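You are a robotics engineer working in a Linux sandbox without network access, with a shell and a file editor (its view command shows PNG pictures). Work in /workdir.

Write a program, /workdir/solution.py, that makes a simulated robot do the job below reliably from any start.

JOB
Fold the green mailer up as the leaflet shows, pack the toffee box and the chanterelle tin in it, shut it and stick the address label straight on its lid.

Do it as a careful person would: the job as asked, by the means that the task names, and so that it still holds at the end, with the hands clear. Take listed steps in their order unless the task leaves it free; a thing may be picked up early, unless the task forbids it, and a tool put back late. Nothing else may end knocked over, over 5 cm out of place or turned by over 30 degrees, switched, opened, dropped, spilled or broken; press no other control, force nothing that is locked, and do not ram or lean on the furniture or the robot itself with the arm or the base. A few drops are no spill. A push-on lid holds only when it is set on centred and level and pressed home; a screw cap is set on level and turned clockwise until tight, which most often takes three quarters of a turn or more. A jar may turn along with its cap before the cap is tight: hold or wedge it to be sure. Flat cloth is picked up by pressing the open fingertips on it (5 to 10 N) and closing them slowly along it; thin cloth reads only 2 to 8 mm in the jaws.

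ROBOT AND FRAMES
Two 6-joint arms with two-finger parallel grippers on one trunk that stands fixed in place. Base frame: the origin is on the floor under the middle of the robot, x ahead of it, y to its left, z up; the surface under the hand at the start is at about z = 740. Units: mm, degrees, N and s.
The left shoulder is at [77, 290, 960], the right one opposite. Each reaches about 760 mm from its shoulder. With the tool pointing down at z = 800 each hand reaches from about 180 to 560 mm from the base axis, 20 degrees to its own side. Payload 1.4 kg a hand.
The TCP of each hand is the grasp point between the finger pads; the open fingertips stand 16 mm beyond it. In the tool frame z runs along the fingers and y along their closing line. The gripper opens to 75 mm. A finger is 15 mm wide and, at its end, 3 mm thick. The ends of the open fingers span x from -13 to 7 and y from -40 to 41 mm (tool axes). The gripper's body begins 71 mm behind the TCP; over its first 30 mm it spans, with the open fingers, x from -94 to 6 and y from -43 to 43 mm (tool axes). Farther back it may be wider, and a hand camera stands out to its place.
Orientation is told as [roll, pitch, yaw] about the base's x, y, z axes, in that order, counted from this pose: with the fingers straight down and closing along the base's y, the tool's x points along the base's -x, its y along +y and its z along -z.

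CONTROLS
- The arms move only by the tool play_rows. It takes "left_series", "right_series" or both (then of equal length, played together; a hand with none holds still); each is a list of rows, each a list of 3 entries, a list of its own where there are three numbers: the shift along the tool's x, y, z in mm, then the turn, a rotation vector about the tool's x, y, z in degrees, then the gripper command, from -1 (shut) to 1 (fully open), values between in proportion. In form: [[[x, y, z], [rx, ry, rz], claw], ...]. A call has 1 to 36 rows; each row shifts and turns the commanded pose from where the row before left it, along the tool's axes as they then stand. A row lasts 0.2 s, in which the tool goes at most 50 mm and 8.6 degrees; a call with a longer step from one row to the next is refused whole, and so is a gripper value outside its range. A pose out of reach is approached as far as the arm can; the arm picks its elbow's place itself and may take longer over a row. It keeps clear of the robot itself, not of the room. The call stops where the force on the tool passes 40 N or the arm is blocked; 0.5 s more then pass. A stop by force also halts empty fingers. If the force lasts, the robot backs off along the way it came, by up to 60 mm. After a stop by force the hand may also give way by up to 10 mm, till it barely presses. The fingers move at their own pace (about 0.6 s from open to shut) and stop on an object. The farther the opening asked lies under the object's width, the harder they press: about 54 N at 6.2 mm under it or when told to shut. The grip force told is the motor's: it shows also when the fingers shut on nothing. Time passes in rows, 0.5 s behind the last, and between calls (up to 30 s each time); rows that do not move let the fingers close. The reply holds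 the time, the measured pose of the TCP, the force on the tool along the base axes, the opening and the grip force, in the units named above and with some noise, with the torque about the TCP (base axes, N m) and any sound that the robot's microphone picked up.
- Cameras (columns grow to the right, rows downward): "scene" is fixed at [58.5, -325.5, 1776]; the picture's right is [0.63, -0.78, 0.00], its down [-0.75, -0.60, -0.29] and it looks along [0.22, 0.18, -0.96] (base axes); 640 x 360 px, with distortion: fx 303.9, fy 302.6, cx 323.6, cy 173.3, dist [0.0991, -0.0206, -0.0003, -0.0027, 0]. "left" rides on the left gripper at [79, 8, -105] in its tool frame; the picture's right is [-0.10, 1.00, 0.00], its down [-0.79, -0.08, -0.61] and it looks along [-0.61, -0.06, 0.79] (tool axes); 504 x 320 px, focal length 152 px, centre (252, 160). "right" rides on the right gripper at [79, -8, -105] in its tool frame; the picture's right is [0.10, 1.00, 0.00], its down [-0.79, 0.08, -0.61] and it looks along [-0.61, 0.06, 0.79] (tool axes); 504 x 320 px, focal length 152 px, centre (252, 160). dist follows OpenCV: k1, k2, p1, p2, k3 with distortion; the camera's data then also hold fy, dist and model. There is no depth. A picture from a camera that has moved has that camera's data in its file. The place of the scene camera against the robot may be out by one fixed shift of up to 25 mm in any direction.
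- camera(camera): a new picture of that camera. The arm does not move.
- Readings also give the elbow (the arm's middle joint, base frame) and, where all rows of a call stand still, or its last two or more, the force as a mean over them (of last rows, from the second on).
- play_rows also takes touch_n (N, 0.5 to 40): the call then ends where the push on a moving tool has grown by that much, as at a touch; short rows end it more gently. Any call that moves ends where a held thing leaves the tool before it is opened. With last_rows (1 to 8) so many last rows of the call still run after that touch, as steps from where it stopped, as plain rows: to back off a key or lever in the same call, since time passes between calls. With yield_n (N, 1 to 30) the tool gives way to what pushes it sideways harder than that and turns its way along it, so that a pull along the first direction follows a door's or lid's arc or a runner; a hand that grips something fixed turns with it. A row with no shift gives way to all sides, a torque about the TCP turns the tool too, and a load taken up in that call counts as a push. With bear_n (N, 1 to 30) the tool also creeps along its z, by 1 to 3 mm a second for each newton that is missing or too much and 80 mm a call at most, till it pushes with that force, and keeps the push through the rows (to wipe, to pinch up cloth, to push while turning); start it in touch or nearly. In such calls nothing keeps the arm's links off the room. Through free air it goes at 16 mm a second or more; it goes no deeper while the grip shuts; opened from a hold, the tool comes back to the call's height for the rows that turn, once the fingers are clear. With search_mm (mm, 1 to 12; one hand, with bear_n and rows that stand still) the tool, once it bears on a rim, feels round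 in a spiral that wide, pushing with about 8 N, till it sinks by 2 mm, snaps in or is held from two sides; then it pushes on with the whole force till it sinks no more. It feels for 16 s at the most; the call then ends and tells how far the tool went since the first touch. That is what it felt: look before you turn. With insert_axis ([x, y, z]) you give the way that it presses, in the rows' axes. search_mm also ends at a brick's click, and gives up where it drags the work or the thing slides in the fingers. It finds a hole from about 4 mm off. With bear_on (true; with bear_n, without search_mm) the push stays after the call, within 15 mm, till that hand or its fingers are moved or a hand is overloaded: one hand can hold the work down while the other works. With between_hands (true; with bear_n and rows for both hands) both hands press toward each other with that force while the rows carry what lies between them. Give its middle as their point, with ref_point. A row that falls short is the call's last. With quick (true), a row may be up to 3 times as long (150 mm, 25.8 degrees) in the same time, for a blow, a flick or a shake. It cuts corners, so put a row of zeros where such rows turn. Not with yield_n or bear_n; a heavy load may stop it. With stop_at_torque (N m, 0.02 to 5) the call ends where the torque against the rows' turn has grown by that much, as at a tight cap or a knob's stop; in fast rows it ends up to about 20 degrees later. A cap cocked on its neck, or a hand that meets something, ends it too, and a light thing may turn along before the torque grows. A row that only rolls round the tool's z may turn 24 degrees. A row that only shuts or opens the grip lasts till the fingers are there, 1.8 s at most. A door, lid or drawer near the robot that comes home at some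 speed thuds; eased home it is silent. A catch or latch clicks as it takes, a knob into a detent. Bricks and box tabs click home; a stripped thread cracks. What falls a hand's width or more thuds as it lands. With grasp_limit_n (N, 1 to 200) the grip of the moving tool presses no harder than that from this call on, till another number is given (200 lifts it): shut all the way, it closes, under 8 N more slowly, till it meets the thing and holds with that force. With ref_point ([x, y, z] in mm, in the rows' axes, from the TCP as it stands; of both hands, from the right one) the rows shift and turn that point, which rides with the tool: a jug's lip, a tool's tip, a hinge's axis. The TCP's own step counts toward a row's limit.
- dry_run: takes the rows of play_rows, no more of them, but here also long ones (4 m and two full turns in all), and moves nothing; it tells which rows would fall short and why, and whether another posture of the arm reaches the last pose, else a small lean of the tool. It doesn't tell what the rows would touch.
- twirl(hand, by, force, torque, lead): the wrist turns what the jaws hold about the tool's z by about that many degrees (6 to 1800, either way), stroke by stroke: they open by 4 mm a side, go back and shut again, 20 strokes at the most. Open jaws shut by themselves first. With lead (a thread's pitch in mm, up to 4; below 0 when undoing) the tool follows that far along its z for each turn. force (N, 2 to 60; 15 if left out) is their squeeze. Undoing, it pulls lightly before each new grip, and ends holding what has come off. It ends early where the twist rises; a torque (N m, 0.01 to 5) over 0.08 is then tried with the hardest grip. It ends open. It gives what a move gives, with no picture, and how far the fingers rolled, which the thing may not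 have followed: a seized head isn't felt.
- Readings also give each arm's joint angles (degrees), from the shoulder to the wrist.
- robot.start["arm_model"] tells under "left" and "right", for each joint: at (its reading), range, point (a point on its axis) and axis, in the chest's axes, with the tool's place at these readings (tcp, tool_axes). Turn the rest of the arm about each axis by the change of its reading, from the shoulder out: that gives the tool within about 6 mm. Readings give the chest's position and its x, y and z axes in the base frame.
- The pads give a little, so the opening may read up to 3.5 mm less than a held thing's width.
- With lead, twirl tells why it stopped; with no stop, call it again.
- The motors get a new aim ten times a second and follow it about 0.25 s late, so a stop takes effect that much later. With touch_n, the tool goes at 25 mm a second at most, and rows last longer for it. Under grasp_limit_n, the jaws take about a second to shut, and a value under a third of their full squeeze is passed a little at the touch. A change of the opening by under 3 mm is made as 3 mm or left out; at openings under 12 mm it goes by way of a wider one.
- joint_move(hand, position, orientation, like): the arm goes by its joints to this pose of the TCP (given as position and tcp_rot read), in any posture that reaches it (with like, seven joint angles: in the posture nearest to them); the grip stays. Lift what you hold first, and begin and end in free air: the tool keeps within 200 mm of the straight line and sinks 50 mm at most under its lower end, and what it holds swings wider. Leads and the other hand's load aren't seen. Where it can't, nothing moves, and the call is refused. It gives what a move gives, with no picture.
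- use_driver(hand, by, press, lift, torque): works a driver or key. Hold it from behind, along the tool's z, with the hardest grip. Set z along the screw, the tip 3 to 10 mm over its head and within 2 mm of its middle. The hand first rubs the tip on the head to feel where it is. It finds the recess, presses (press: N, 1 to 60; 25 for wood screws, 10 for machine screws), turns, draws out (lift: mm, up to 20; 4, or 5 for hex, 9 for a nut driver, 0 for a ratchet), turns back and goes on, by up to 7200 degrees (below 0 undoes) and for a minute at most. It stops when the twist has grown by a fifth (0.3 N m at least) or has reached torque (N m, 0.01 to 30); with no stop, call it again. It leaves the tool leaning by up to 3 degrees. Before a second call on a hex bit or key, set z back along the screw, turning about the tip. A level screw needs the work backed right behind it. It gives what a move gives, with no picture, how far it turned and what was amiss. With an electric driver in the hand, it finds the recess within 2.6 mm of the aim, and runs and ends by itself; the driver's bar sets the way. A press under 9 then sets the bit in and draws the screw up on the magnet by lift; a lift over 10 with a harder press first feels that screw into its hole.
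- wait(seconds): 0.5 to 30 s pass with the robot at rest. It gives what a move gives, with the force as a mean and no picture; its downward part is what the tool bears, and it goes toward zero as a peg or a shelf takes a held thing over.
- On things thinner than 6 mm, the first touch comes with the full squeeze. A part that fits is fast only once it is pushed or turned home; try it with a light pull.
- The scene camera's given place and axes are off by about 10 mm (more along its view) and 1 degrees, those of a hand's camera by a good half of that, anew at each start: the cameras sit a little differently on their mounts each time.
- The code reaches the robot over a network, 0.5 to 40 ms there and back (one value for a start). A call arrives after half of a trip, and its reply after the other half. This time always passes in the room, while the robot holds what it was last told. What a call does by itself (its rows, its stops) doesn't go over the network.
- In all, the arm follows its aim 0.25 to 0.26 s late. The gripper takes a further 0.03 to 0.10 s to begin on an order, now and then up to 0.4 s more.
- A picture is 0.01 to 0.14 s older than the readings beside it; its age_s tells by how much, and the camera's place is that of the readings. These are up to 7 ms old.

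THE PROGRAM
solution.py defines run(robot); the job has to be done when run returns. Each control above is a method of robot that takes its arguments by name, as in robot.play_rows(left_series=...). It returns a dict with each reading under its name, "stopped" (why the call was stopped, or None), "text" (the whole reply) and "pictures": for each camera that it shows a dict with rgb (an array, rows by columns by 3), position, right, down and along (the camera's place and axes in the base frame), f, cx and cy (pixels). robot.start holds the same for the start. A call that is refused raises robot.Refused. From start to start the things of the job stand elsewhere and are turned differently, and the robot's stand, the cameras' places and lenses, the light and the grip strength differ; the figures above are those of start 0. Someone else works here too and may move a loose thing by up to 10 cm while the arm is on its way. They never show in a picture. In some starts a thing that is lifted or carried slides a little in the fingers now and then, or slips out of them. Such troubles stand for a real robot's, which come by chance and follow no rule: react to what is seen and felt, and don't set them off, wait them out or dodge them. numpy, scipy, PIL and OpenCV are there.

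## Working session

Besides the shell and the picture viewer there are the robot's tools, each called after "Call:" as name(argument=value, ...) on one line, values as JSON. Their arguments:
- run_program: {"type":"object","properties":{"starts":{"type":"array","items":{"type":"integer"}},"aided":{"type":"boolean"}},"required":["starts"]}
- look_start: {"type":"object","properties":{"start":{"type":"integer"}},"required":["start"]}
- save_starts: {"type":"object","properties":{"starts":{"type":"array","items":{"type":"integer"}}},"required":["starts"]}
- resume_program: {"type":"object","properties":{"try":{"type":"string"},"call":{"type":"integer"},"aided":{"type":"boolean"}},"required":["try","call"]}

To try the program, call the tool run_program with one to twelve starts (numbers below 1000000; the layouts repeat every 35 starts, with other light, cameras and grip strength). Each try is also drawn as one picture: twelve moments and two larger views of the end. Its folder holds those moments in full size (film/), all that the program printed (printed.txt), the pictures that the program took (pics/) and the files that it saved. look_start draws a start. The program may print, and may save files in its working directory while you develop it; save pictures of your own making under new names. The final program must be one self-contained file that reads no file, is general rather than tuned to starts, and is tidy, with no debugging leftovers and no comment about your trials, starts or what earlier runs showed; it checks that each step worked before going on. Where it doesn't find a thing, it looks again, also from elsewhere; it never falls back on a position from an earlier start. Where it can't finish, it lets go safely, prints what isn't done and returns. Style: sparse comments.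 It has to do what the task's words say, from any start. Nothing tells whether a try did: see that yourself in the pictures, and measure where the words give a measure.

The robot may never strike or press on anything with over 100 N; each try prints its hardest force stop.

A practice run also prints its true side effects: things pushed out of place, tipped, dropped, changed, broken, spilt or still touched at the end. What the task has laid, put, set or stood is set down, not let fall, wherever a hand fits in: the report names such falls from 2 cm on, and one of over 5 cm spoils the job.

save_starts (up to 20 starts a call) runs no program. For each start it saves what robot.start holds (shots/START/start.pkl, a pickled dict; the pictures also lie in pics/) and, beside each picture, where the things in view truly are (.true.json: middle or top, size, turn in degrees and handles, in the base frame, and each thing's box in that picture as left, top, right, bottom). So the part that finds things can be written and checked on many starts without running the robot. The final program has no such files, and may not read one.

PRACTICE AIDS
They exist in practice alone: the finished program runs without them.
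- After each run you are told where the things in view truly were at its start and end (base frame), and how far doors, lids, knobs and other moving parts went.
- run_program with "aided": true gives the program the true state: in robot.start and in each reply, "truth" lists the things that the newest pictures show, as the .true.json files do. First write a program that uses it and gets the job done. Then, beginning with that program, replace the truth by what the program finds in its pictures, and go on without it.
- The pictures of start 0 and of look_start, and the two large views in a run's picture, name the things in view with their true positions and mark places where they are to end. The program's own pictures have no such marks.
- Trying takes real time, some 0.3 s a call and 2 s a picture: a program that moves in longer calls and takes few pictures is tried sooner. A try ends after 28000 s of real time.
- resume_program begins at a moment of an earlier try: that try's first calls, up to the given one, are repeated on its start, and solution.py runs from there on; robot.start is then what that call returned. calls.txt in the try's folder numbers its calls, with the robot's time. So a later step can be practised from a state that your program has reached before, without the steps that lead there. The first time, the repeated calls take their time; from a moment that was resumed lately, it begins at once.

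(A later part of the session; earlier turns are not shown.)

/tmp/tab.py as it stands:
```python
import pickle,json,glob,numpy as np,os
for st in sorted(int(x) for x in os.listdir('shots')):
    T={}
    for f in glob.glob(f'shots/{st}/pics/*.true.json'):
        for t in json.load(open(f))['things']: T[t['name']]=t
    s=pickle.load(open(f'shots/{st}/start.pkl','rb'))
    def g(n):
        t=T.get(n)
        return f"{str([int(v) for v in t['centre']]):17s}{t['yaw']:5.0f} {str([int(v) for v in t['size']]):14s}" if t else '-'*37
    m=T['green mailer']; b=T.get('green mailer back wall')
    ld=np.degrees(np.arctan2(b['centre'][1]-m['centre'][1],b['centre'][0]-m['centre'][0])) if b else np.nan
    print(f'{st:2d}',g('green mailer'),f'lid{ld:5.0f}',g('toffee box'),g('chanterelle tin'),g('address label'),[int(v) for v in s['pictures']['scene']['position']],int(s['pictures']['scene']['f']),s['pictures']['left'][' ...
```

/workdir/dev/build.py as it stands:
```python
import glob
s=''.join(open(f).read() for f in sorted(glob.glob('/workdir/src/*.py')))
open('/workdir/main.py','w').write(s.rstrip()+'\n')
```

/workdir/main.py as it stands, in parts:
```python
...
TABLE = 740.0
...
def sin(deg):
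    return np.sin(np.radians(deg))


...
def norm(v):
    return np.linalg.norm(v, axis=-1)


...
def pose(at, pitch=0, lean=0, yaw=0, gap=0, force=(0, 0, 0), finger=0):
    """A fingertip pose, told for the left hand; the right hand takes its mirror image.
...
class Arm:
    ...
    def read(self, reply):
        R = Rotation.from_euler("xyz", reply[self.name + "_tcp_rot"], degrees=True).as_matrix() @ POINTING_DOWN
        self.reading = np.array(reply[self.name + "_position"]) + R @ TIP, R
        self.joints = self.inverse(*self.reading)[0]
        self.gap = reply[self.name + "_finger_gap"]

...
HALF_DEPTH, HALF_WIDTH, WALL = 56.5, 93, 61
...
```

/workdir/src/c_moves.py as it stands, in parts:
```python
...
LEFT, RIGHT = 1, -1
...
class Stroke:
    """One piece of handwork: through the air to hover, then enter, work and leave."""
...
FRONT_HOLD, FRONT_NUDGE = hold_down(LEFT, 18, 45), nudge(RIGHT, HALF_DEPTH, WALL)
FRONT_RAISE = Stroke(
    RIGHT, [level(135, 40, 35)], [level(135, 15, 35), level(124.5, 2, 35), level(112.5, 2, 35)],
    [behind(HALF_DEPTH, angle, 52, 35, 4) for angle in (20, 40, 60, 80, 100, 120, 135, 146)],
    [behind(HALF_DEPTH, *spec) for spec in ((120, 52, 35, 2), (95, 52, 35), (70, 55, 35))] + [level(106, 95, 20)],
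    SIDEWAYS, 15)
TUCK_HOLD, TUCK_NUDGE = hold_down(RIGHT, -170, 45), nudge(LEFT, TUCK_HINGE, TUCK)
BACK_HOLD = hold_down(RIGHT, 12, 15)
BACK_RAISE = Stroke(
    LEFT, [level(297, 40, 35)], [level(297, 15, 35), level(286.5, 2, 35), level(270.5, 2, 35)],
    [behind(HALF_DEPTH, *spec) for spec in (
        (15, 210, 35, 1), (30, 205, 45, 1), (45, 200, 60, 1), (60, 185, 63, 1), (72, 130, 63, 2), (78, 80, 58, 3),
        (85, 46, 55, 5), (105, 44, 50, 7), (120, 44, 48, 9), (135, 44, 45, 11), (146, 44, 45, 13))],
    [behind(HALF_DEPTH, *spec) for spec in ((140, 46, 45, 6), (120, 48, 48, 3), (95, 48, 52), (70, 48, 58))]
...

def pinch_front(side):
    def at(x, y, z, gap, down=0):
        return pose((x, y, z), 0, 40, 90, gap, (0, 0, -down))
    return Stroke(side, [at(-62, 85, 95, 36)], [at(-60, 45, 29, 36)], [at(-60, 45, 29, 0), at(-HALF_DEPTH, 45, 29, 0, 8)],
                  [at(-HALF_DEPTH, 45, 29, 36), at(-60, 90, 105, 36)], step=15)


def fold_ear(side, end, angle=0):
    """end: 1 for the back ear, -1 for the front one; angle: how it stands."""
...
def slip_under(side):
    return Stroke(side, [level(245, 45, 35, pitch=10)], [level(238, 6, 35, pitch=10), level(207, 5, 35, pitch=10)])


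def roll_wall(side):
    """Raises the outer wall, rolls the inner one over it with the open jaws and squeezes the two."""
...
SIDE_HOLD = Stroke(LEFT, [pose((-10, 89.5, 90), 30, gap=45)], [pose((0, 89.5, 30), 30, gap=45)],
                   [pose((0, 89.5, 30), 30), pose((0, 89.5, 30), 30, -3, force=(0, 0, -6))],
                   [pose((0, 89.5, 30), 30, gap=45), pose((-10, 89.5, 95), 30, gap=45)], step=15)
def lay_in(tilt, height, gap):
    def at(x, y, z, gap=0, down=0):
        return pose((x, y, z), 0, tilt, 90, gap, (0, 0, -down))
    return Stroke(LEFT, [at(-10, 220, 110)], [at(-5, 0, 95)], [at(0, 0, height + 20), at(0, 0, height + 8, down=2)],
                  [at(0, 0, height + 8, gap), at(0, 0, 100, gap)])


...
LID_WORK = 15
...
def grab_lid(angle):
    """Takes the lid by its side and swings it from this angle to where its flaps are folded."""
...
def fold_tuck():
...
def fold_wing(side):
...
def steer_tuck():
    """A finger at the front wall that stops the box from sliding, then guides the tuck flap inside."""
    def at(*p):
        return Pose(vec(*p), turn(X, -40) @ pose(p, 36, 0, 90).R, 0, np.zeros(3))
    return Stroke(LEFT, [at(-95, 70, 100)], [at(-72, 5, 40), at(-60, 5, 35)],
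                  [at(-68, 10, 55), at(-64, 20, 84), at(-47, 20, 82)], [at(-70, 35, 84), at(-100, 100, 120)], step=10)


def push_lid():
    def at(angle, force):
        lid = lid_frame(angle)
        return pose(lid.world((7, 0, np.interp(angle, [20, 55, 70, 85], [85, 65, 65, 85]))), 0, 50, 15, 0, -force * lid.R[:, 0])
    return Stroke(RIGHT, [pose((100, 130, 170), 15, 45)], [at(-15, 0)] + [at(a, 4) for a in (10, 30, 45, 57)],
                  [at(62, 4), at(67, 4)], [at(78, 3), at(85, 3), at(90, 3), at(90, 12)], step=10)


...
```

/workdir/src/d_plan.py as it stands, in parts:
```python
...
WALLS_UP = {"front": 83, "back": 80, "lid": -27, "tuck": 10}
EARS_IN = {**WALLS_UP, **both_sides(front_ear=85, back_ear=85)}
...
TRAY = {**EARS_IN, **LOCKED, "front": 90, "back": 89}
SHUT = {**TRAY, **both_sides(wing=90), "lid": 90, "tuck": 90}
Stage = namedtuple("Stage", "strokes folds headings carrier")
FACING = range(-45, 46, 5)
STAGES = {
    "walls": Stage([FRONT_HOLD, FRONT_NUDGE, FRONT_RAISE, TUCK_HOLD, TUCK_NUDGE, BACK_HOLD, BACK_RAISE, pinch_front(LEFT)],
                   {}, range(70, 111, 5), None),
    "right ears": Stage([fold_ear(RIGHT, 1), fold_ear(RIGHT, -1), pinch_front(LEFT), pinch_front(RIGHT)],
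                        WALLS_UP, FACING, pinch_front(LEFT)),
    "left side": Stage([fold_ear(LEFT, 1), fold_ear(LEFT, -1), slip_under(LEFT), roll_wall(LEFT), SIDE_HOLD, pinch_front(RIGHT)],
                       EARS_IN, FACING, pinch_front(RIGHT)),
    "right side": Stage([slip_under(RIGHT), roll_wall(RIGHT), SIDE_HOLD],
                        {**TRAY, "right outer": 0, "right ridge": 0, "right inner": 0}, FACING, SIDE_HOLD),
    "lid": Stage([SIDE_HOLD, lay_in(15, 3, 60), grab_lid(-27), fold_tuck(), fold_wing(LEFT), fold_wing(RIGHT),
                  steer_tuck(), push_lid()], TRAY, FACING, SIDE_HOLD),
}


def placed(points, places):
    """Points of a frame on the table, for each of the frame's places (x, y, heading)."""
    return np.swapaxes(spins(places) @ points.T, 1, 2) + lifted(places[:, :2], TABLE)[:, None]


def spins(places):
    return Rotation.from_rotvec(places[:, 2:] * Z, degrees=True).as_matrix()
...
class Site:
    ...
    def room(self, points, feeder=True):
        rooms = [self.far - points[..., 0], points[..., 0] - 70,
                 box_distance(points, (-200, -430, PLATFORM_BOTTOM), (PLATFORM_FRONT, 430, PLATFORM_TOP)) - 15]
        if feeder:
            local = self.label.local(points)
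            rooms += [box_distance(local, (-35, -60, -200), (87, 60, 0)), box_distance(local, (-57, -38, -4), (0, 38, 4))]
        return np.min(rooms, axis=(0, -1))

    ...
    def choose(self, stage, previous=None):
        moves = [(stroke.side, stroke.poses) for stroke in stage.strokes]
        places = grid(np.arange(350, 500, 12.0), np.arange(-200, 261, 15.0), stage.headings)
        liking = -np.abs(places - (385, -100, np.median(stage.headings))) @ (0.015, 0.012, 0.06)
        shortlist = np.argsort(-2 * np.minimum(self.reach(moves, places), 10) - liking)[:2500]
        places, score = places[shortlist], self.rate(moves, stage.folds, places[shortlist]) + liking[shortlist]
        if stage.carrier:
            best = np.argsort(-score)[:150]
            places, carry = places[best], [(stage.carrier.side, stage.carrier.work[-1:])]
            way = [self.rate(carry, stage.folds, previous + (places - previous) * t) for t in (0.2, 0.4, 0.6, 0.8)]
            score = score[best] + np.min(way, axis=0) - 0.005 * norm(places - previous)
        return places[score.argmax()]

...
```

```bash
cd /workdir; cat dev/hooks.py; cat dev/mock2.py; cat solution.py; cat /tmp/t8.py; python3 /tmp/tab.py; cat dev/view.py; nproc; free -g
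```

```text
import pickle,glob,time,os
np.set_printoptions(precision=1,suppress=True,linewidth=170)
class Rec:
    def __init__(s,robot,n=0):
        s.r=robot; s.n=n; s.Refused=robot.Refused; s.log=[]; s.truth={}
        s.start=dict(robot.start); s.note(s.start)
        if 'arm_model' not in s.start: s.start['arm_model']=pickle.load(open('/workdir/shots/10/start.pkl','rb'))['arm_model']
    def note(s,r):
        s.last=r
        s.seen={t['name'].replace('green mailer ',''):t for t in r.get('truth',[])}; s.truth.update(s.seen)
    def __getattr__(s,name):
        if name.startswith('__'): raise AttributeError(name)
        def call(**kw):
            r=getattr(s.r,name)(**kw); s.n+=1; s.note(r)
            s.log.append((name,kw,r))
            extra=[l for l in r['text'].split('\n') if l and not l.startswith(('clock','left_','right_','chest','left joints','right joints','stops so far'))]
            if extra and name!='camera': print('  >',s.n,[e[:160] for e in extra])
            return r
        return call
    def save(s): pickle.dump((s.start,s.log),open('rec.pk','wb'))
class Replay:
    Refused=RuntimeError
    def __init__(s,run):
        s.start,s.log=pickle.load(open(run+'/rec.pk','rb')); s.i=0
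    def __getattr__(s,name):
        def call(**kw):
            n,k,r=s.log[s.i]; s.i+=1; assert n==name,(n,name,s.i); return r
        return call
# kinematic stand-in for main.py: python3 dev/mock2.py start   (runs solution.py; start pictures stand in for all pictures)
import sys,os,pickle,numpy as np
from scipy.spatial.transform import Rotation as Rot
R0=np.diag([-1.,1,-1])
class Mock:
    Refused=RuntimeError
    def __init__(s,st):
        s.start=pickle.load(open(f'/workdir/shots/{st}/start.pkl','rb')); s.H=('left','right'); s.n=0
        s.pose={h:(np.array(s.start[h+'_position']),Rot.from_euler('xyz',s.start[h+'_tcp_rot'],degrees=True).as_matrix()@R0) for h in s.H}; s.gap={h:75 for h in s.H}; s.p0=dict(s.pose); s.hook=None
    def reply(s):
        s.n+=1; r=dict(s.start,stopped=None,text='',truth=[]); r.pop('pictures')
        for h in s.H: r.update({h+'_position':s.pose[h][0],h+'_tcp_rot':Rot.from_matrix(s.pose[h][1]@R0).as_euler('xyz',degrees=True),h+'_finger_gap':s.gap[h]})
        return r
    def camera(s,camera):
        s.n+=1; p=dict(s.start['pictures'][camera])
        if camera in s.H:
            (a,A),(b,B)=s.p0[camera],s.pose[camera]; Q=B@A.T; p['position']=b+Q@(p['position']-a)
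            for k in('right','down','along'): p[k]=Q@p[k]
        return dict(pictures={camera:p},text='',stopped=None,truth=[])
    def wait(s,seconds): assert .5<=seconds<=30; return s.reply()
    def play_rows(s,left_series=None,right_series=None,**kw):
        S={h:x for h,x in(('left',left_series),('right',right_series)) if x}; assert len(set(map(len,S.values())))==1
        for i in range(max(map(len,S.values()))):
            for h,x in S.items():
                p,R=s.pose[h]; t,w,g=x[i]; assert len(x)<=36 and np.linalg.norm(t)<=50 and np.linalg.norm(w)<=8.6 and -1<=g<=1,(s.n,h,x[i])
                s.pose[h]=p+R@t,R@Rot.from_rotvec(w,degrees=True).as_matrix(); s.gap[h]=(g+1)*37.5
            if s.hook: s.hook(s)
        return s.reply()
if __name__=='__main__':
    os.makedirs('/tmp/mock',exist_ok=True); os.chdir('/tmp/mock')
    N={}; exec(open('/workdir/solution.py').read(),N); r=Mock(int(sys.argv[1])); N['run'](r); print('ok',r.n)
exec(open('/workdir/main.py').read()); exec(open('/workdir/dev/hooks.py').read())
def run(robot):
    r=Rec(robot); t=time.time(); Job(r).survey(); r.camera(camera='scene'); r.save(); print(time.time()-t)
exec(open('/workdir/main.py').read()); exec(open('/workdir/dev/hooks.py').read())
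import sys,json; sys.path.insert(0,'/workdir/dev'); from mock2 import Mock
for st in map(int,sys.argv[1:]):
    r=Mock(st); H=Hands(r); T={}; t0=time.time()
    for f in glob.glob(f'/workdir/shots/{st}/pics/*.true.json'):
        for t in json.load(open(f))['things']: T[t['name']]=t
    l=T['address label']; m=T['green mailer']; M=Frame.on_table(*m['centre'][:2],m['yaw']+90)
    S=Site({1:H.left,-1:H.right},Frame.on_table(*l['centre'][:2],l['yaw']+90,75),max(600,card_points(M,{})[:,0].max()+20))
    prev=None; out=f'{st:2d}'
    for n,s in STAGES.items():
        prev=S.choose(s,prev); mv=[(k.side,k.poses) for k in s.strokes]
        out+=' | %3d %4d %3d r%2d c%2d'%(*prev,S.reach(mv,prev[None])[0],S.room(placed(S.cloud(mv,s.folds),prev[None]))[0])
        if n=='walls': R=S.route(M.place,prev,{},vec(45,0,0)); rr=S.room(placed(card_points(LOCAL,{}),R))
    print(out,'| rt',len(R),int(R[-1,2]-R[0,2]),int(rr[0]),int(rr.min()),'%.0fs'%(time.time()-t0),flush=True)
 0 [315, -50, 741]    -88 [186, 113, 3]  lid    2 [475, 174, 749]   -153 [110, 45, 18]  [362, 327, 749]      1 [90, 52, 18]   [268, -418, 815]  -113 [76, 114, 0]   [58, -325, 1776] 303 151.7 959
 1 [400, 17, 741]      14 [186, 113, 3]  lid  104 [461, 317, 749]    -91 [110, 45, 18]  [305, 362, 749]   -100 [90, 52, 18]   [240, -363, 815]  -107 [76, 114, 0]   [-529, -881, 2031] 493 151.7 960
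 2 [548, -29, 741]    120 [186, 113, 3]  lid -150 [450, 341, 749]    -72 [110, 45, 18]  [338, 261, 749]   -165 [90, 52, 18]   [485, -396, 815]   -53 [76, 114, 0]   [229, -1068, 1532] 493 151.7 959
 3 [444, -81, 741]    -67 [186, 113, 3]  lid   23 [459, 329, 749]     -9 [110, 45, 18]  [511, 172, 749]   -112 [90, 52, 18]   [464, -414, 815]   -82 [76, 114, 0]   [79, -1312, 1891] 493 151.7 960
 4 [455, 11, 741]    -105 [186, 113, 3]  lid  nan [608, 248, 749]   -173 [110, 45, 18]  [395, 333, 749]    -52 [90, 52, 18]   [598, -357, 815]   -74 [76, 114, 0]   [245, 714, 1924] 458 151.7 960
 5 [397, 9, 741]     -145 [186, 113, 3]  lid  -54 [573, 321, 749]     46 [110, 45, 18]  [404, 250, 749]   -150 [90, 52, 18]   [403, -365, 815]  -118 [76, 114, 0]   [295, 641, 1458] 404 151.7 960
 6 [507, 142, 741]   -164 [186, 113, 3]  lid  -74 [558, 404, 749]   -133 [110, 45, 18]  [369, 421, 749]   -119 [90, 52, 18]   [399, -291, 815]   -70 [76, 114, 0]   [192, -563, 1518] 350 151.7 960
 7 [465, -100, 741]   -86 [186, 113, 3]  lid    4 [620, 238, 749]    -25 [110, 45, 18]  [416, 262, 749]   -162 [90, 52, 18]   [392, -425, 815]  -105 [76, 114, 0]   [-119, 729, 1675] 493 151.7 960
 8 [393, 36, 741]    -130 [186, 113, 3]  lid  nan [516, 339, 749]    170 [110, 45, 18]  [362, 292, 749]    -56 [90, 52, 18]   [452, -413, 815]  -103 [76, 114, 0]   [341, -707, 1530] 409 151.7 960
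 9 [406, 167, 741]    -58 [186, 113, 3]  lid   32 [448, 443, 749]   -116 [110, 45, 18]  [265, 455, 749]   -108 [90, 52, 18]   [361, -348, 815]   -53 [76, 114, 0]   [7, 897, 1854] 467 151.7 959
10 [448, 16, 741]    -179 [186, 113, 3]  lid  -90 [595, 214, 749]    -37 [110, 45, 18]  [458, 313, 749]    -46 [90, 52, 18]   [569, -438, 815]   -77 [76, 114, 0]   [271, 693, 1374] 362 151.7 960
11 [368, -53, 741]   -170 [186, 113, 3]  lid  -79 [458, 122, 749]   -166 [110, 45, 18]  [310, 124, 749]   -162 [90, 52, 18]   [299, -443, 815]  -107 [76, 114, 0]   [190, 644, 1797] 493 151.7 960
12 [516, 137, 741]    165 [186, 113, 3]  lid -105 [545, 323, 749]   -148 [110, 45, 18]  [365, 365, 749]     71 [90, 52, 18]   [533, -354, 815]   -76 [76, 114, 0]   [441, 824, 1361] 377 151.7 960
13 [358, -89, 741]    -75 [186, 113, 3]  lid   15 [435, 302, 749]    -33 [110, 45, 18]  [321, 255, 749]     86 [90, 52, 18]   [394, -426, 815]   -70 [76, 114, 0]   [157, 664, 1355] 493 151.7 960
14 [463, 39, 741]     -13 [186, 113, 3]  lid   77 [394, 369, 749]     76 [110, 45, 18]  [461, 522, 749]    149 [90, 52, 18]   [345, -230, 815]   -74 [76, 114, 0]   [212, 1038, 1802] 493 151.7 960
15 [386, 220, 741]     42 [186, 113, 3]  lid  132 [600, 389, 749]    117 [110, 45, 18]  [447, 499, 749]    -53 [90, 52, 18]   [372, -274, 815]   -96 [76, 114, 0]   [91, 1129, 1574] 493 151.7 959
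16 [571, 8, 741]       84 [186, 113, 3]  lid  174 [544, 350, 749]     96 [110, 45, 18]  [412, 383, 749]    139 [90, 52, 18]   [437, -359, 815]  -123 [76, 114, 0]   [378, -785, 1391] 392 151.7 960
17 [432, -74, 741]    118 [186, 113, 3]  lid -151 [501, 246, 749]     99 [110, 45, 18]  [377, 292, 749]     -5 [90, 52, 18]   [404, -374, 815]   -83 [76, 114, 0]   [233, -781, 1352] 480 151.7 960
18 [512, 132, 741]     62 [186, 113, 3]  lid  153 [685, 481, 749]    -49 [110, 45, 18]  [531, 426, 749]     10 [90, 52, 18]   [614, -210, 815]   -65 [76, 114, 0]   [-572, 1454, 2230] 493 151.7 960
19 [389, 52, 741]    -116 [186, 113, 3]  lid  nan [443, 344, 749]    -28 [110, 45, 18]  [292, 285, 749]     68 [90, 52, 18]   [361, -477, 815]   -60 [76, 114, 0]   [17, -794, 1368] 402 151.7 960
20 [407, -102, 741]     0 [186, 113, 3]  lid   89 [441, 236, 749]    -38 [110, 45, 18]  [316, 350, 749]     84 [90, 52, 18]   [399, -331, 815]   -88 [76, 114, 0]   [235, -746, 1359] 493 151.7 960
21 [396, 48, 741]      93 [186, 113, 3]  lid -177 [487, 345, 749]    156 [110, 45, 18]  [318, 368, 749]     52 [90, 52, 18]   [234, -234, 815]   -96 [76, 114, 0]   [328, -690, 1412] 475 151.7 960
22 [460, -41, 742]    -87 [186, 113, 3]  lid  nan [387, 278, 749]    112 [110, 45, 18]  [277, 209, 749]     48 [90, 52, 18]   [337, -423, 815]   -93 [76, 114, 0]   [335, 508, 1592] 405 151.7 960
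23 [393, -118, 741]  -104 [186, 113, 3]  lid  -13 [485, 296, 749]    -80 [110, 45, 18]  [368, 184, 749]     90 [90, 52, 18]   [516, -381, 815]  -119 [76, 114, 0]   [-113, 1096, 1905] 493 151.7 960
24 [354, -96, 741]    -92 [186, 113, 3]  lid   -2 [631, 183, 749]     -8 [110, 45, 18]  [513, 121, 749]     71 [90, 52, 18]   [553, -372, 815]   -72 [76, 114, 0]   [160, -569, 1574] 438 151.7 959
25 [322, 131, 741]   -158 [186, 113, 3]  lid  -68 [463, 336, 749]    -64 [110, 45, 18]  [288, 382, 749]    -25 [90, 52, 18]   [314, -314, 815]  -106 [76, 114, 0]   [171, 805, 1372] 491 151.7 960
26 [401, 37, 741]    -155 [186, 113, 3]  lid  -65 [376, 330, 749]    -50 [110, 45, 18]  [258, 207, 749]     10 [90, 52, 18]   [405, -388, 815]   -52 [76, 114, 0]   [-584, -1604, 1990] 493 151.7 959
27 [511, 55, 741]      41 [186, 113, 3]  lid  132 [280, 425, 749]    -58 [110, 45, 18]  [380, 470, 749]    103 [90, 52, 18]   [398, -362, 815]  -126 [76, 114, 0]   [-90, 919, 1784] 493 151.7 960
28 [390, -7, 741]     -85 [186, 113, 3]  lid  nan [438, 402, 749]    180 [110, 45, 18]  [559, 314, 749]     11 [90, 52, 18]   [548, -293, 815]   -81 [76, 114, 0]   [394, -700, 1311] 419 151.7 959
29 [415, 198, 741]   -130 [186, 113, 3]  lid  nan [543, 460, 749]     -8 [110, 45, 18]  [374, 446, 749]   -122 [90, 52, 18]   [376, -217, 815]   -92 [76, 114, 0]   [-232, 1387, 1720] 493 151.7 960
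30 [368, -82, 741]    -97 [186, 113, 3]  lid  nan [546, 130, 749]    142 [110, 45, 18]  [299, 189, 749]     34 [90, 52, 18]   [309, -405, 815]  -121 [76, 114, 0]   [72, -834, 1349] 477 151.7 960
31 [401, 155, 741]   -105 [186, 113, 3]  lid  -15 [585, 331, 749]   -172 [110, 45, 18]  [565, 503, 749]   -173 [90, 52, 18]   [538, -251, 815]   -90 [76, 114, 0]   [57, -1086, 1953] 493 151.7 960
32 [478, 23, 741]      19 [186, 113, 3]  lid  109 [619, 305, 749]    179 [110, 45, 18]  [460, 387, 749]     93 [90, 52, 18]   [372, -348, 815]  -111 [76, 114, 0]   [294, -685, 1526] 365 151.7 960
33 [416, -94, 741]    -79 [186, 113, 3]  lid   11 [608, 235, 749]     98 [110, 45, 18]  [373, 217, 749]     54 [90, 52, 18]   [550, -446, 815]   -69 [76, 114, 0]   [347, -707, 1555] 354 151.7 960
34 [423, 106, 741]    -74 [186, 113, 3]  lid  nan [672, 307, 749]   -172 [110, 45, 18]  [517, 452, 749]    -31 [90, 52, 18]   [597, -203, 815]  -117 [76, 114, 0]   [295, 1029, 1689] 493 151.7 959
35 [315, -50, 741]    -88 [186, 113, 3]  lid    2 [475, 174, 749]   -153 [110, 45, 18]  [362, 327, 749]      1 [90, 52, 18]   [268, -418, 815]  -113 [76, 114, 0]   [302, -848, 1429] 474 151.7 960
36 [400, 17, 741]      14 [186, 113, 3]  lid  104 [461, 317, 749]    -91 [110, 45, 18]  [305, 362, 749]   -100 [90, 52, 18]   [240, -363, 815]  -107 [76, 114, 0]   [-202, 1638, 2215] 493 151.7 960
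37 [548, -29, 741]    120 [186, 113, 3]  lid -150 [450, 341, 749]    -72 [110, 45, 18]  [338, 261, 749]   -165 [90, 52, 18]   [485, -396, 815]   -53 [76, 114, 0]   [108, -971, 1628] 493 151.7 960
70 [315, -50, 741]    -88 [186, 113, 3]  lid  nan [475, 174, 749]   -153 [110, 45, 18]  [362, 327, 749]      1 [90, 52, 18]   [268, -418, 815]  -113 [76, 114, 0]   [294, -634, 1661] 370 151.7 960
71 [400, 17, 741]      14 [186, 113, 3]  lid  104 [461, 317, 749]    -91 [110, 45, 18]  [305, 362, 749]   -100 [90, 52, 18]   [240, -363, 815]  -107 [76, 114, 0]   [159, 712, 1454] 386 151.7 959
import sys,glob,cv2,numpy as np,pickle
# usage: view.py run scale cols item... ; item = file prefix in pics/ or pkl name, optional @x0,y0,x1,y1
run=sys.argv[1]
d=sorted(glob.glob('/workdir/runs/*'))[-1] if run=='last' else glob.glob(f'/workdir/runs/{int(run):03d}_*')[0]
sc=float(sys.argv[2]);cols=int(sys.argv[3]);ims=[]
for it in sys.argv[4:]:
    crop=None
    if '@' in it: it,c=it.split('@');crop=[int(v) for v in c.split(',')]
    fs=sorted(glob.glob(f'{d}/{it}.pkl'),key=lambda f:__import__('os').path.getmtime(f)) or sorted(glob.glob(f'{d}/pics/{it}.png')) or sorted(glob.glob(f'{d}/{it}.png'))
    for f in fs:
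        im=pickle.load(open(f,'rb'))['pic']['rgb'][:,:,::-1] if f.endswith('pkl') else cv2.imread(f)
        if crop: im=im[crop[1]:crop[3],crop[0]:crop[2]]
        im=cv2.resize(im,None,fx=sc,fy=sc,interpolation=cv2.INTER_CUBIC if sc>1 else cv2.INTER_AREA)
        cv2.putText(im,f.split('/')[-1][:-4],(3,14),0,0.5,(0,255,255),1); ims.append(im)
H=max(i.shape[0] for i in ims);W=max(i.shape[1] for i in ims)
out=np.zeros((H*((len(ims)+cols-1)//cols),W*cols,3),np.uint8)
for k,i in enumerate(ims): out[k//cols*H:k//cols*H+i.shape[0],k%cols*W:k%cols*W+i.shape[1]]=i
cv2.imwrite('/tmp/a.png',out);print(d,len(ims),out.shape)
2
               total        used        free      shared  buff/cache   available
Mem:               3           0           3           0           0           3
Swap:              0           0           0
```

View /workdir/start0/pics/000_scene.png

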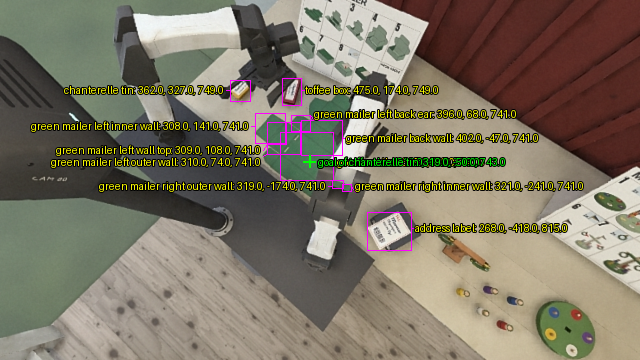

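```bash
cd /workdir; wc -c dev/*.py; cat dev/s2.py dev/s3.py dev/s4.py
```

```text
  138 dev/build.py
 4164 dev/geo.py
 1362 dev/hooks.py
 1491 dev/kin.py
 7626 dev/lib.py
 2578 dev/mock.py
 2029 dev/mock2.py
 2765 dev/s2.py
 1961 dev/s3.py
 2096 dev/s4.py
 4775 dev/s5.py
 3844 dev/s6.py
 4854 dev/s7.py
 3992 dev/st.py
 1243 dev/view.py
 3818 dev/vis.py
48736 total
exec(open('/workdir/dev/geo.py').read())
def nudge2(d,h,o,e,L,key,N=11,top=27,N2=None):
    f=Flap(d,h,o,e); a=-12; N2=N if N2 is None else N2
    for rep in range(4):
        mv(d,h,f.P(-L-18,25,a),f.P(-L-7,4,a),f.P(-L-7,0,a,0,-5),f.P(-L-2,0,a,3,-5),f.P(-L-2,0,a,N,-5),step=12)
        A=lambda th,N=None:f.P(-2-L*cosd(th),L*sind(th)+2,min(a,-2-th),np.interp(L*sind(th),[6,30],[N0,N2]) if N is None else N); N0=N
        n=int(L*np.radians(top)/4)
        mv(d,h,*[A(t) for t in np.linspace(0,top,n+1)[1:]]); st(d,h,MF(d),'nudge')
        if T(d)[key]>15: d.wait(3); mv(d,h,A(18,N2*.6),A(9,N2*.3),A(4,0),f.P(-L-18,15,a),step=12); st(d,h,MF(d),'rel'); return
        mv(d,h,f.P(-L-5,25,a))
def step2(d):
    d.pic('scene'); M=MF(d); v=M.R[:,0]; hf='left' if v[1]<0 else 'right'; hb=OTHER[hf]
    U=-30*np.sign(M.R[0,1])
    d.play({hf:d.jpath(hf,*Flap(d,hf,M.P(-56.5,U,0),v).P(-80,60,-5)),hb:d.jpath(hb,*Flap(d,hb,M.P(18,U,0),-v).P(0,60,45))})
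    f=hold(d,hb,M.P(18,U,0),-v,45); M=MF(d)
    nudge2(d,hf,M.P(-56.5,U,0),v,61,'fw')
    M=MF(d); b=Flap(d,hf,M.P(-56.5,U,0),v)
    mv(d,hf,b.P(-78,15,35),b.P(-68,2,35),b.P(-56,2,35),step=15); st(d,hf,M,'under')
    mv(d,hf,*[b.A(t,52,35,4) for t in (20,40,60,80,100,120,135,148)],step=15); st(d,hf,M,'over'); d.wait(8)
    mv(d,hf,b.A(120,52,35,2),b.A(95,52,35),b.A(70,55,35),b.P(-50,90,20),step=20); st(d,hf,M,'off')
    mv(d,hb,f.P(0,3,45),f.P(-10,50,45))
    d.play({hb:chain(d,hb,[Flap(d,hb,M.P(228,U,0),-v).P(-75,60,-5)]),hf:chain(d,hf,[b.P(40,90,15)])})
    d.pic('scene'); d.mark('back'); back(d)
def back(d):
    M=MF(d); v=M.R[:,0]; hf='left' if v[1]<0 else 'right'; hb=OTHER[hf];U=-30*np.sign(M.R[0,1])
    f=hold(d,hf,M.P(170,U,0),v,45); M=MF(d)
    nudge2(d,hb,M.P(228,U,0),-v,52,'tf')
    mv(d,hf,f.P(0,3,45),f.P(0,40,45),f.P(-150,60,15)); M=MF(d)
    f=hold(d,hf,M.P(-12,U,0),v,15); M=MF(d)
    M=MF(d); b=Flap(d,hb,M.P(56.5,U,0),-v)
    mv(d,hb,b.P(-240,15,35),b.P(-230,2,35),b.P(-214,2,35),step=15); st(d,hb,M,'under')
    mv(d,hb,*[b.A(*k) for k in ((15,210,35,1),(30,205,45,1),(45,200,60,1),(60,185,63,1),(72,130,63,2),(78,80,58,3),(85,46,55,5))],step=20); st(d,hb,M); d.mark('over'); over(d)
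def over(d):
    M=MF(d); v=M.R[:,0]; hf='left' if v[1]<0 else 'right'; hb=OTHER[hf];U=-30*np.sign(M.R[0,1]); b=Flap(d,hb,M.P(56.5,U,0),-v); f=Flap(d,hf,M.P(-12,U,0),v)
    for th,r,lean,N in ((105,44,50,7),(120,44,48,9),(135,44,45,11),(146,44,45,13),(155,44,45,16),(163,44,45,19)):
        mv(d,hb,b.A(th,r,lean,N),step=20); st(d,hb,M,th)
    d.pic('scene','roof'); d.wait(10); st(d,hb,M)
    mv(d,hb,b.A(140,46,45,6),b.A(120,48,48,3),b.A(95,48,52),b.A(70,48,58),b.P(-90,35,55),step=20); st(d,hb,M,'off')
    mv(d,hf,f.P(0,3,15),f.P(0,100,15)); d.pic('scene','back'); d.wait(20); st(d,hf,M); d.mark('turn')
exec(open('/workdir/dev/s2.py').read())
SG={'left':1,'right':-1}
def gp(gap): return gap/37.5-1
def PM(d,h,M,at,o,F=(0,0,0),g=-1):
    """at and F in the mailer frame with u toward the hand's own side"""
    m=V(1,SG[h],1); return W(d,h,M.P(*(V(*at)*m)),M.R@ori(h,*o),M.R@(V(*F)*m),g)
def tm(d,h,M,tag=''):
    print(f'[{d.n}]',tag,h[0],'tip',(tipM(d,h,M)*V(1,SG[h],1)).round(),'F',(M.R.T@d.F(h)*V(1,SG[h],1)).round(),'gap',d.last[h+'_finger_gap'],d.ang())
def pinch(d,h,M,v=-61):
    o=(0,40,90)
    d.play({h:d.jpath(h,*PM(d,h,M,(v,80,85),o,g=gp(36)))})
    mv(d,h,PM(d,h,M,(v,45,29),o,g=gp(36)),step=15); mv(d,h,PM(d,h,M,(v,45,29),o)); 
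    mv(d,h,PM(d,h,M,(-56.5,45,29),o,(0,0,-5))); tm(d,h,M,'pinch')
def turn(d):
    M=MF(d); h='right'; o='left'
    d.jgo(o,V(330,300,900),rpy([0,-20,-20]))
    mv(d,h,up(d,h,60)); p,R,g=PM(d,h,M,(-61,80,130),(0,40,90),g=gp(36))
    mv(d,h,(V(300,-170,930),rpy([0,-40,10]),-1),(p,R,g))
    pinch(d,h,M)
    ws=[]
    for t in np.linspace(0,1,7)[1:]:
        N=Frame(M.c[:2]*(1-t)+V(430,-50)*t,-180+90*t); ws.append(PM(d,h,N,(-56.5,45,29),(0,40,90),(0,0,-3)))
    mv(d,h,*ws,step=15,ang=5); mv(d,h,PM(d,h,N,(-56.5,45,29),(0,40,90),(0,0,-8))); d.pic('scene','p2'); tm(d,h,MF(d),'turned'); d.mark('ears')
def ears(d,h):
    for v0,s in((57,-1),(-56.5,1)):
        M=MF(d); o=lambda th:(np.interp(th,[45,120],[15,30]) if s<0 else 30,np.interp(th,[-40,20],[52,45]),0)
        A=lambda th,N=0,r=38:PM(d,h,M,(v0+s*r*sind(th-10),90+r*cosd(th-10),13),o(th),(s*N*cosd(th),-N*sind(th),0))
        t0=int(min(0,T(d).get(h[0]+('be' if s<0 else 'fe'),0)))-22
        d.play({h:d.jpath(h,*PM(d,h,M,(v0-s*(25-t0*.6),175,50),o(t0)))})
        mv(d,h,A(t0-3,0,70),A(t0),step=15); tm(d,h,M,'start')
        mv(d,h,*[A(t,2) for t in np.linspace(t0+15,142,12)],step=15); tm(d,h,M)
        d.wait(6)
        mv(d,h,A(110,1),A(90,0,42),A(70,0,52),PM(d,h,M,(0,150,50),o(90)),step=15); tm(d,h,M,'off')
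    d.pic('scene','ears'); d.mark('side'+h)
exec(open('/workdir/dev/s3.py').read())
def PF(d,h,M,at,o,gap,F=(0,0,0)):
    """at = tip of the inner finger"""
    m=V(1,SG[h],1); return W(d,h,M.P(*(V(*at)*m)),M.R@ori(h,*o),M.R@(V(*F)*m),gp(gap),TIP+V(0,-SG[h]*gap/2,0))
def side(d,h):
    H=OTHER[h]; M=MF(d); s=SG[h]; keep=(*d.cmd[H],-1)
    d.play({h:d.jpath(h,*PM(d,h,M,(0,250,40),(10,35,0)))})
    p,R=d.meas(H); r=rot(M.R[:,0],s*5); o=M.P(0,-s*93,0)
    mv(d,H,W(d,H,o+r@(p+R@TIP-o),r@R,(0,0,2)),step=5,ang=2); tm(d,H,M,'roll')
    mv(d,h,PM(d,h,M,(0,240,6),(10,35,0)),PM(d,h,M,(0,207,5),(10,35,0)),step=12); tm(d,h,M,'under')
    mv(d,H,keep,step=5,ang=2); M=MF(d)
    A=lambda th,o,N,r=105:PM(d,h,M,(0,93+r*cosd(th)+4*sind(th),r*sind(th)-4*cosd(th)),o,(0,-N*sind(th),N*cosd(th)))
    for ks in (((15,(10,35,0),1),(30,(10,40,0),1),(45,(15,50,0),1)),((60,(20,50,0),1),(75,(25,45,0),1),(90,(30,35,0),2))):
        mv(d,h,*[A(*k) for k in ks],step=15); tm(d,h,M,ks[-1][0])
    d.pic('scene','up'); d.mark('roll'+h); roll(d,h)
def roll(d,h):
    M=MF(d)
    B=lambda ph,lean,gap,N=3,r=42:PF(d,h,M,(0,89-r*sind(ph)+5*cosd(ph),61+r*cosd(ph)+5*sind(ph)),(30,lean,0),gap,(0,-N*cosd(ph),-N*sind(ph)))
    for ks in (((0,35,15),(5,33,30),(10,30,45),(15,27,60),(20,24,74),(30,20,74),(45,15,74)),((60,10,74),(75,5,74),(90,0,74),(100,0,74))):
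        mv(d,h,*[B(*k) for k in ks],step=8); tm(d,h,M,ks[-1][0])
    mv(d,h,*[PF(d,h,M,(0,u,z),(30,0,0),74,(0,0,-3)) for u,z in ((50,45),(53,32),(54,20))],step=8); tm(d,h,M)
    Q=lambda gap,z=20,F=0,u=89.5:PM(d,h,M,(0,u,z),(30,0,0),(0,0,-F),g=gp(gap))
    mv(d,h,Q(40)); d.mark('press'+h); press(d,h)
def press(d,h):
    M=MF(d)
    Q=lambda gap,z=20,F=0,u=89.5:PM(d,h,M,(0,u,z),(30,0,0),(0,0,-F),g=gp(gap))
    for gap in (24,18,14,0): mv(d,h,Q(gap)); tm(d,h,M)
    d.wait(1); mv(d,h,Q(40,20,0,89.5),step=5); o=(25,0,0); mv(d,h,PM(d,h,M,(-10,89.5,85),o,g=gp(40))); mv(d,h,PM(d,h,M,(-10,89.5,85),o));  tm(d,h,M,'off')
    mv(d,h,PM(d,h,M,(-10,89.5,64),o),step=8); mv(d,h,PM(d,h,M,(-10,89.5,64),o,(0,0,-20)),step=5); mv(d,h,PM(d,h,M,(-10,89.5,95),o)); tm(d,h,M)
    d.pic('scene','done'); d.mark('done'+h)
```

```bash
cd /workdir; ls runs | tail -8; cat runs/065_start16/printed.txt | head; python3 - <<'E'
import pickle
s,l=pickle.load(open('/workdir/runs/065_start16/rec.pk','rb'))
for t in s['truth']: print(t)
print(l[0][2]['text'])
E
```

```text
064_start11
064_start16
064_start18
064_start2
064_start21
064_start27
064_start29
065_start16
55.35457110404968
{'name': 'green mailer', 'centre': [571.0, 8.0, 741.0], 'size': [186.0, 113.0, 3.0], 'yaw': 84.0, 'tilt': 0, 'foot_top_z': [740.0, 743.0]}
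{'name': 'toffee box', 'centre': [544.0, 350.0, 749.0], 'size': [110.0, 45.0, 18.0], 'yaw': 96.0, 'tilt': 0, 'foot_top_z': [740.0, 758.0]}
{'name': 'green mailer inside', 'top': [567.0, 9.0, 743.0], 'size': [142.0, 86.0], 'yaw': 84.0}
{'name': 'chanterelle tin', 'centre': [412.0, 383.0, 749.0], 'size': [90.0, 52.0, 18.0], 'yaw': 139.0, 'tilt': 0, 'foot_top_z': [740.0, 758.0]}
{'name': 'address label', 'centre': [437.0, -359.0, 815.0], 'size': [76.0, 114.0, 0.0], 'yaw': -123.0, 'tilt': 0, 'foot_top_z': [814.0, 816.0]}
{'name': 'green mailer left lid wing', 'centre': [388.0, -79.0, 741.0], 'handles': [[375.0, -99.0, 741.0]], 'moves': 'turns', 'axis': [-1.0, 0.1, 0.0], 'pivot': [393.0, -57.0, 741.0], 'now': 0.0, 'shut_open': [90.0, 0.0]}
{'name': 'green mailer right lid wing', 'centre': [409.0, 129.0, 741.0], 'handles': [[399.0, 152.0, 741.0]], 'moves': 'turns', 'axis': [1.0, -0.1, 0.0], 'pivot': [409.0, 106.0, 741.0], 'now': 0.0, 'shut_open': [90.0, 0.0]}
{'name': 'green mailer tuck flap', 'centre': [318.0, 33.0, 741.0], 'handles': [[299.0, 35.0, 741.0]], 'moves': 'turns', 'axis': [0.1, 1.0, 0.0], 'pivot': [345.0, 30.0, 741.0], 'now': -0.0, 'shut_open': [90.0, 0.0]}
{'name': 'green mailer lid', 'centre': [399.0, 25.0, 741.0], 'moves': 'turns', 'axis': [0.1, 1.0, 0.0], 'pivot': [454.0, 20.0, 741.0], 'now': -0.0, 'shut_open': [90.0, 0.0]}
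{'name': 'green mailer left back ear', 'centre': [474.0, -98.0, 741.0], 'handles': [[476.0, -118.0, 741.0]], 'moves': 'turns', 'axis': [-1.0, 0.1, 0.0], 'pivot': [475.0, -73.0, 741.0], 'now': 0.0, 'shut_open': [90.0, 0.0]}
{'name': 'green mailer right back ear', 'centre': [497.0, 131.0, 741.0], 'handles': [[502.0, 150.0, 741.0]], 'moves': 'turns', 'axis': [1.0, -0.1, 0.0], 'pivot': [492.0, 106.0, 741.0], 'now': 0.0, 'shut_open': [90.0, 0.0]}
{'name': 'green mailer back wall', 'centre': [484.0, 17.0, 741.0], 'moves': 'turns', 'axis': [0.1, 1.0, 0.0], 'pivot': [515.0, 14.0, 741.0], 'now': -0.0, 'shut_open': [90.0, 0.0]}
{'name': 'green mailer left outer wall', 'centre': [559.0, -115.0, 741.0], 'moves': 'turns', 'axis': [-1.0, 0.1, 0.0], 'pivot': [562.0, -85.0, 741.0], 'now': -0.0, 'shut_open': [90.0, 0.0]}
{'name': 'green mailer left wall top', 'centre': [556.0, -149.0, 741.0], 'moves': 'turns', 'axis': [-1.0, 0.1, 0.0], 'pivot': [556.0, -145.0, 741.0], 'now': 0.0, 'shut_open': [90.0, 0.0]}
{'name': 'green mailer right wall top', 'centre': [586.0, 165.0, 741.0], 'moves': 'turns', 'axis': [1.0, -0.1, 0.0], 'pivot': [586.0, 162.0, 741.0], 'now': 0.0, 'shut_open': [90.0, 0.0]}
{'name': 'green mailer right inner wall', 'centre': [589.0, 199.0, 741.0], 'handles': [[591.0, 221.0, 741.0]], 'moves': 'turns', 'axis': [1.0, -0.1, 0.0], 'pivot': [586.0, 169.0, 741.0], 'now': 0.0, 'shut_open': [90.0, 0.0]}
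clock: 1.4
left_position: [302.7, 139.6, 974.9]
left_tcp_rot: [0.0, -0.1, -0.2]
left_contact_force: [1.6, -1.1, -0.7]
left_torque: [0.0, 0.0, -0.02]
left_finger_gap: 75.0
left_grasp_force: 0.0
left_joint angles: [29.3, 12.2, 0.0, 92.2, 75.5, 90.1, 29.1]
left_elbow: [126.1, 263.0, 1218.0]
right_position: [301.6, -139.2, 975.6]
right_tcp_rot: [0.1, -0.3, 0.1]
right_contact_force: [3.7, 2.1, 0.9]
right_torque: [0.01, -0.03, -0.03]
right_finger_gap: 75.0
right_grasp_force: 0.0
right_joint angles: [29.4, 11.8, 0.0, 92.4, 75.4, 90.1, 29.4]
right_elbow: [125.2, -263.0, 1218.0]
left joints allow a turn about the tool's z of: [150.0, -90.0]
right joints allow a turn about the tool's z of: [90.0, -150.0]
chest position: [0.2, 0.0, 960.1]
chest axes: [[1.0, 0.0, 0.0], [0.0, 1.0, 0.0], [0.0, 0.0, 1.0]]
```

```bash
cd /workdir; python3 - <<'E'
import re
s=open('src/c_moves.py').read()
s=s.replace('''def pinch_front(side):
    def at(x, y, z, gap, down=0):
        return pose((x, y, z), 0, 40, 90, gap, (0, 0, -down))
    return Stroke(side, [at(-62, 85, 95, 36)], [at(-60, 45, 29, 36)], [at(-60, 45, 29, 0), at(-HALF_DEPTH, 45, 29, 0, 8)],
                  [at(-HALF_DEPTH, 45, 29, 36), at(-60, 90, 105, 36)], step=15)
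''','''def pinch_front(side, lean):
    def at(x, z, gap, down=0):
        return pose((x, 45 + (z - 29) * sin(lean), z), 0, lean, 90, gap, (0, 0, -down))
    return Stroke(side, [at(-62, 95, 36)], [at(-60, 29, 36)], [at(-60, 29, 0), at(-HALF_DEPTH, 29, 0, 8)],
                  [at(-HALF_DEPTH, 29, 36), at(-60, 105, 36)], step=15)


LEFT_PINCH, RIGHT_PINCH = pinch_front(LEFT, 15), pinch_front(RIGHT, 40)
''')
open('src/c_moves.py','w').write(s)
s=open('src/d_plan.py').read()
a=s.index('STAGES = {'); b=s.index('def placed')
s=s[:a]+'''STAGES = {
    "walls": Stage([FRONT_HOLD, FRONT_NUDGE, FRONT_RAISE, TUCK_HOLD, TUCK_NUDGE, BACK_HOLD, BACK_RAISE, LEFT_PINCH],
                   {}, range(70, 111, 5), None),
    "right ears": Stage([fold_ear(RIGHT, 1), fold_ear(RIGHT, -1), RIGHT_PINCH], WALLS_UP, FACING, LEFT_PINCH),
    "left side": Stage([fold_ear(LEFT, 1), fold_ear(LEFT, -1), slip_under(LEFT), roll_wall(LEFT), SIDE_HOLD],
                       EARS_IN, FACING, RIGHT_PINCH),
    "right side": Stage([slip_under(RIGHT), roll_wall(RIGHT)],
                        {**TRAY, "right outer": 0, "right ridge": 0, "right inner": 0}, FACING, SIDE_HOLD),
    "packing": Stage([lay_in(15, 3, 60), grab_lid(-27)], TRAY, FACING, SIDE_HOLD),
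    "flaps": Stage([fold_tuck(), fold_wing(LEFT), fold_wing(RIGHT)], {**TRAY, "lid": LID_WORK}, FACING, grab_lid(-27)),
    "shutting": Stage([steer_tuck(), push_lid()], SHUT, FACING, fold_wing(LEFT)),
}


def stage_moves(stage):
    held = [(stage.carrier.side, stage.carrier.work[-1:] + stage.carrier.leave)] if stage.carrier else []
    return held + [(stroke.side, stroke.poses) for stroke in stage.strokes]


'''+s[b:]
s=s.replace("rooms = [self.far - points[..., 0], points[..., 0] - 70,","rooms = [self.far - points[..., 0] + 0.25 * (points[..., 2] - TABLE), points[..., 0] - 70,")
s=s.replace("moves = [(stroke.side, stroke.poses) for stroke in stage.strokes]\n        places","moves = stage_moves(stage)\n        places")
s=s.replace("- 0.005 * norm(places - previous)","- 0.02 * norm(places - previous)")
open('src/d_plan.py','w').write(s)
s=open('/tmp/t8.py').read()
s=s.replace("mv=[(k.side,k.poses) for k in s.strokes]","mv=stage_moves(s)").replace("' | %3d %4d %3d r%2d c%2d'","'|%3d %4d %3d r%2d c%2d'")
open('/tmp/t8.py','w').write(s)
E
python3 dev/build.py; export OMP_NUM_THREADS=1 OPENBLAS_NUM_THREADS=1; (python3 /tmp/t8.py 10 29 21 31 14 18 0 > /tmp/o1 &  python3 /tmp/t8.py 34 6 15 25 28 1 20 > /tmp/o2; wait); cat /tmp/o1 /tmp/o2
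```

```text
10|386  -65  90 r13 c28|398  -80  10 r10 c21|398  -95 -10 r23 c21|386  -95   0 r36 c37|398  -80 -10 r10 c68|374  -50  -5 r10 c55|386  -65  -5 r21 c31 | rt 31 179 20 20 13s
29|446   10 110 r 8 c 4|398  145  10 r19 c20|422   85  -5 r12 c20|386  205   0 r19 c23|386  175   0 r10 c25|398  100  15 r14 c30|398   25   0 r10 c24 | rt 35 150 20 20 13s
21|362   55  95 r12 c14|386  130  10 r27 c 3|362  100 -15 r11 c 9|386   70  15 r37 c26|386   55   0 r19 c51|386   25   0 r14 c67|398   10   0 r12 c24 | rt 20 -87 28 13 13s
31|386  -50  90 r19 c26|386   85  15 r13 c19|398   70 -10 r12 c21|374   25   0 r39 c23|374   25  -5 r20 c27|374  -50  -5 r10 c22|386  -65  -5 r21 c31 | rt 19 105 20 20 12s
14|446   -5 100 r12 c 9|422  145   5 r23 c20|446  115   0 r10 c27|386  205   0 r19 c14|386  175   0 r10 c21|386   85  10 r10 c34|398   25   0 r10 c24 | rt 5 23 20 17 10s
18|386  -65  90 r13 c28|386  115  15 r11 c25|398   55 -10 r14 c21|386  -20   0 r37 c51|386  -20   0 r13 c24|386  -20   0 r13 c55|398  -35   0 r18 c24 | rt 24 -62 20 20 11s
 0|374  -80  90 r 9 c22|374  -20  15 r15 c14|350  -50 -20 r15 c22|386  -20  -5 r35 c20|386  -20   0 r13 c51|386  -20   0 r13 c61|398  -35   0 r18 c24 | rt 19 88 20 20 13s
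34|386  -50  90 r19 c28|386  130  15 r10 c24|398   70 -10 r12 c21|386  -20   0 r37 c51|386  -20   0 r13 c22|386  -20   0 r13 c46|398  -35   0 r18 c24 | rt 23 74 20 20 13s
 6|386   40  95 r12 c19|398   85  10 r23 c21|398   70 -10 r12 c21|398  145   0 r37 c20|398  145   0 r15 c38|398   85  10 r11 c21|398   25   0 r10 c24 | rt 30 169 20 20 13s
15|362   55  95 r12 c17|386   85  10 r29 c 5|362   55 -15 r18 c 9|386  145   0 r34 c20|386  145   0 r15 c38|398   85  10 r11 c22|398   25   0 r10 c24 | rt 19 -37 20 16 13s
25|362   -5  95 r24 c15|386   55  10 r28 c 3|362   25 -15 r21 c 9|386  100   0 r38 c27|386  100   0 r21 c49|386   55   5 r12 c36|398   10   0 r12 c24 | rt 35 163 28 14 12s
28|386  -65  90 r13 c28|398   55  10 r23 c21|398   40 -10 r16 c21|386  -35   0 r37 c20|386  -35  -5 r18 c21|374  -50 -10 r10 c32|386  -65  -5 r21 c31 | rt 25 85 20 20 13s
 1|386  -65  90 r13 c28|446   -5   0 r28 c19|446   -5   0 r28 c27|446  -50   5 r36 c21|422  -50  -5 r12 c85|386  -35  -5 r11 c44|386  -35  -5 r16 c31 | rt 7 -14 20 20 14s
20|386   -5  90 r19 c28|422   25   5 r26 c20|422   10  -5 r23 c24|386  100   0 r38 c26|386  100   0 r21 c44|386   55   5 r12 c23|398   -5   0 r14 c24 | rt 8 0 20 20 14s
```

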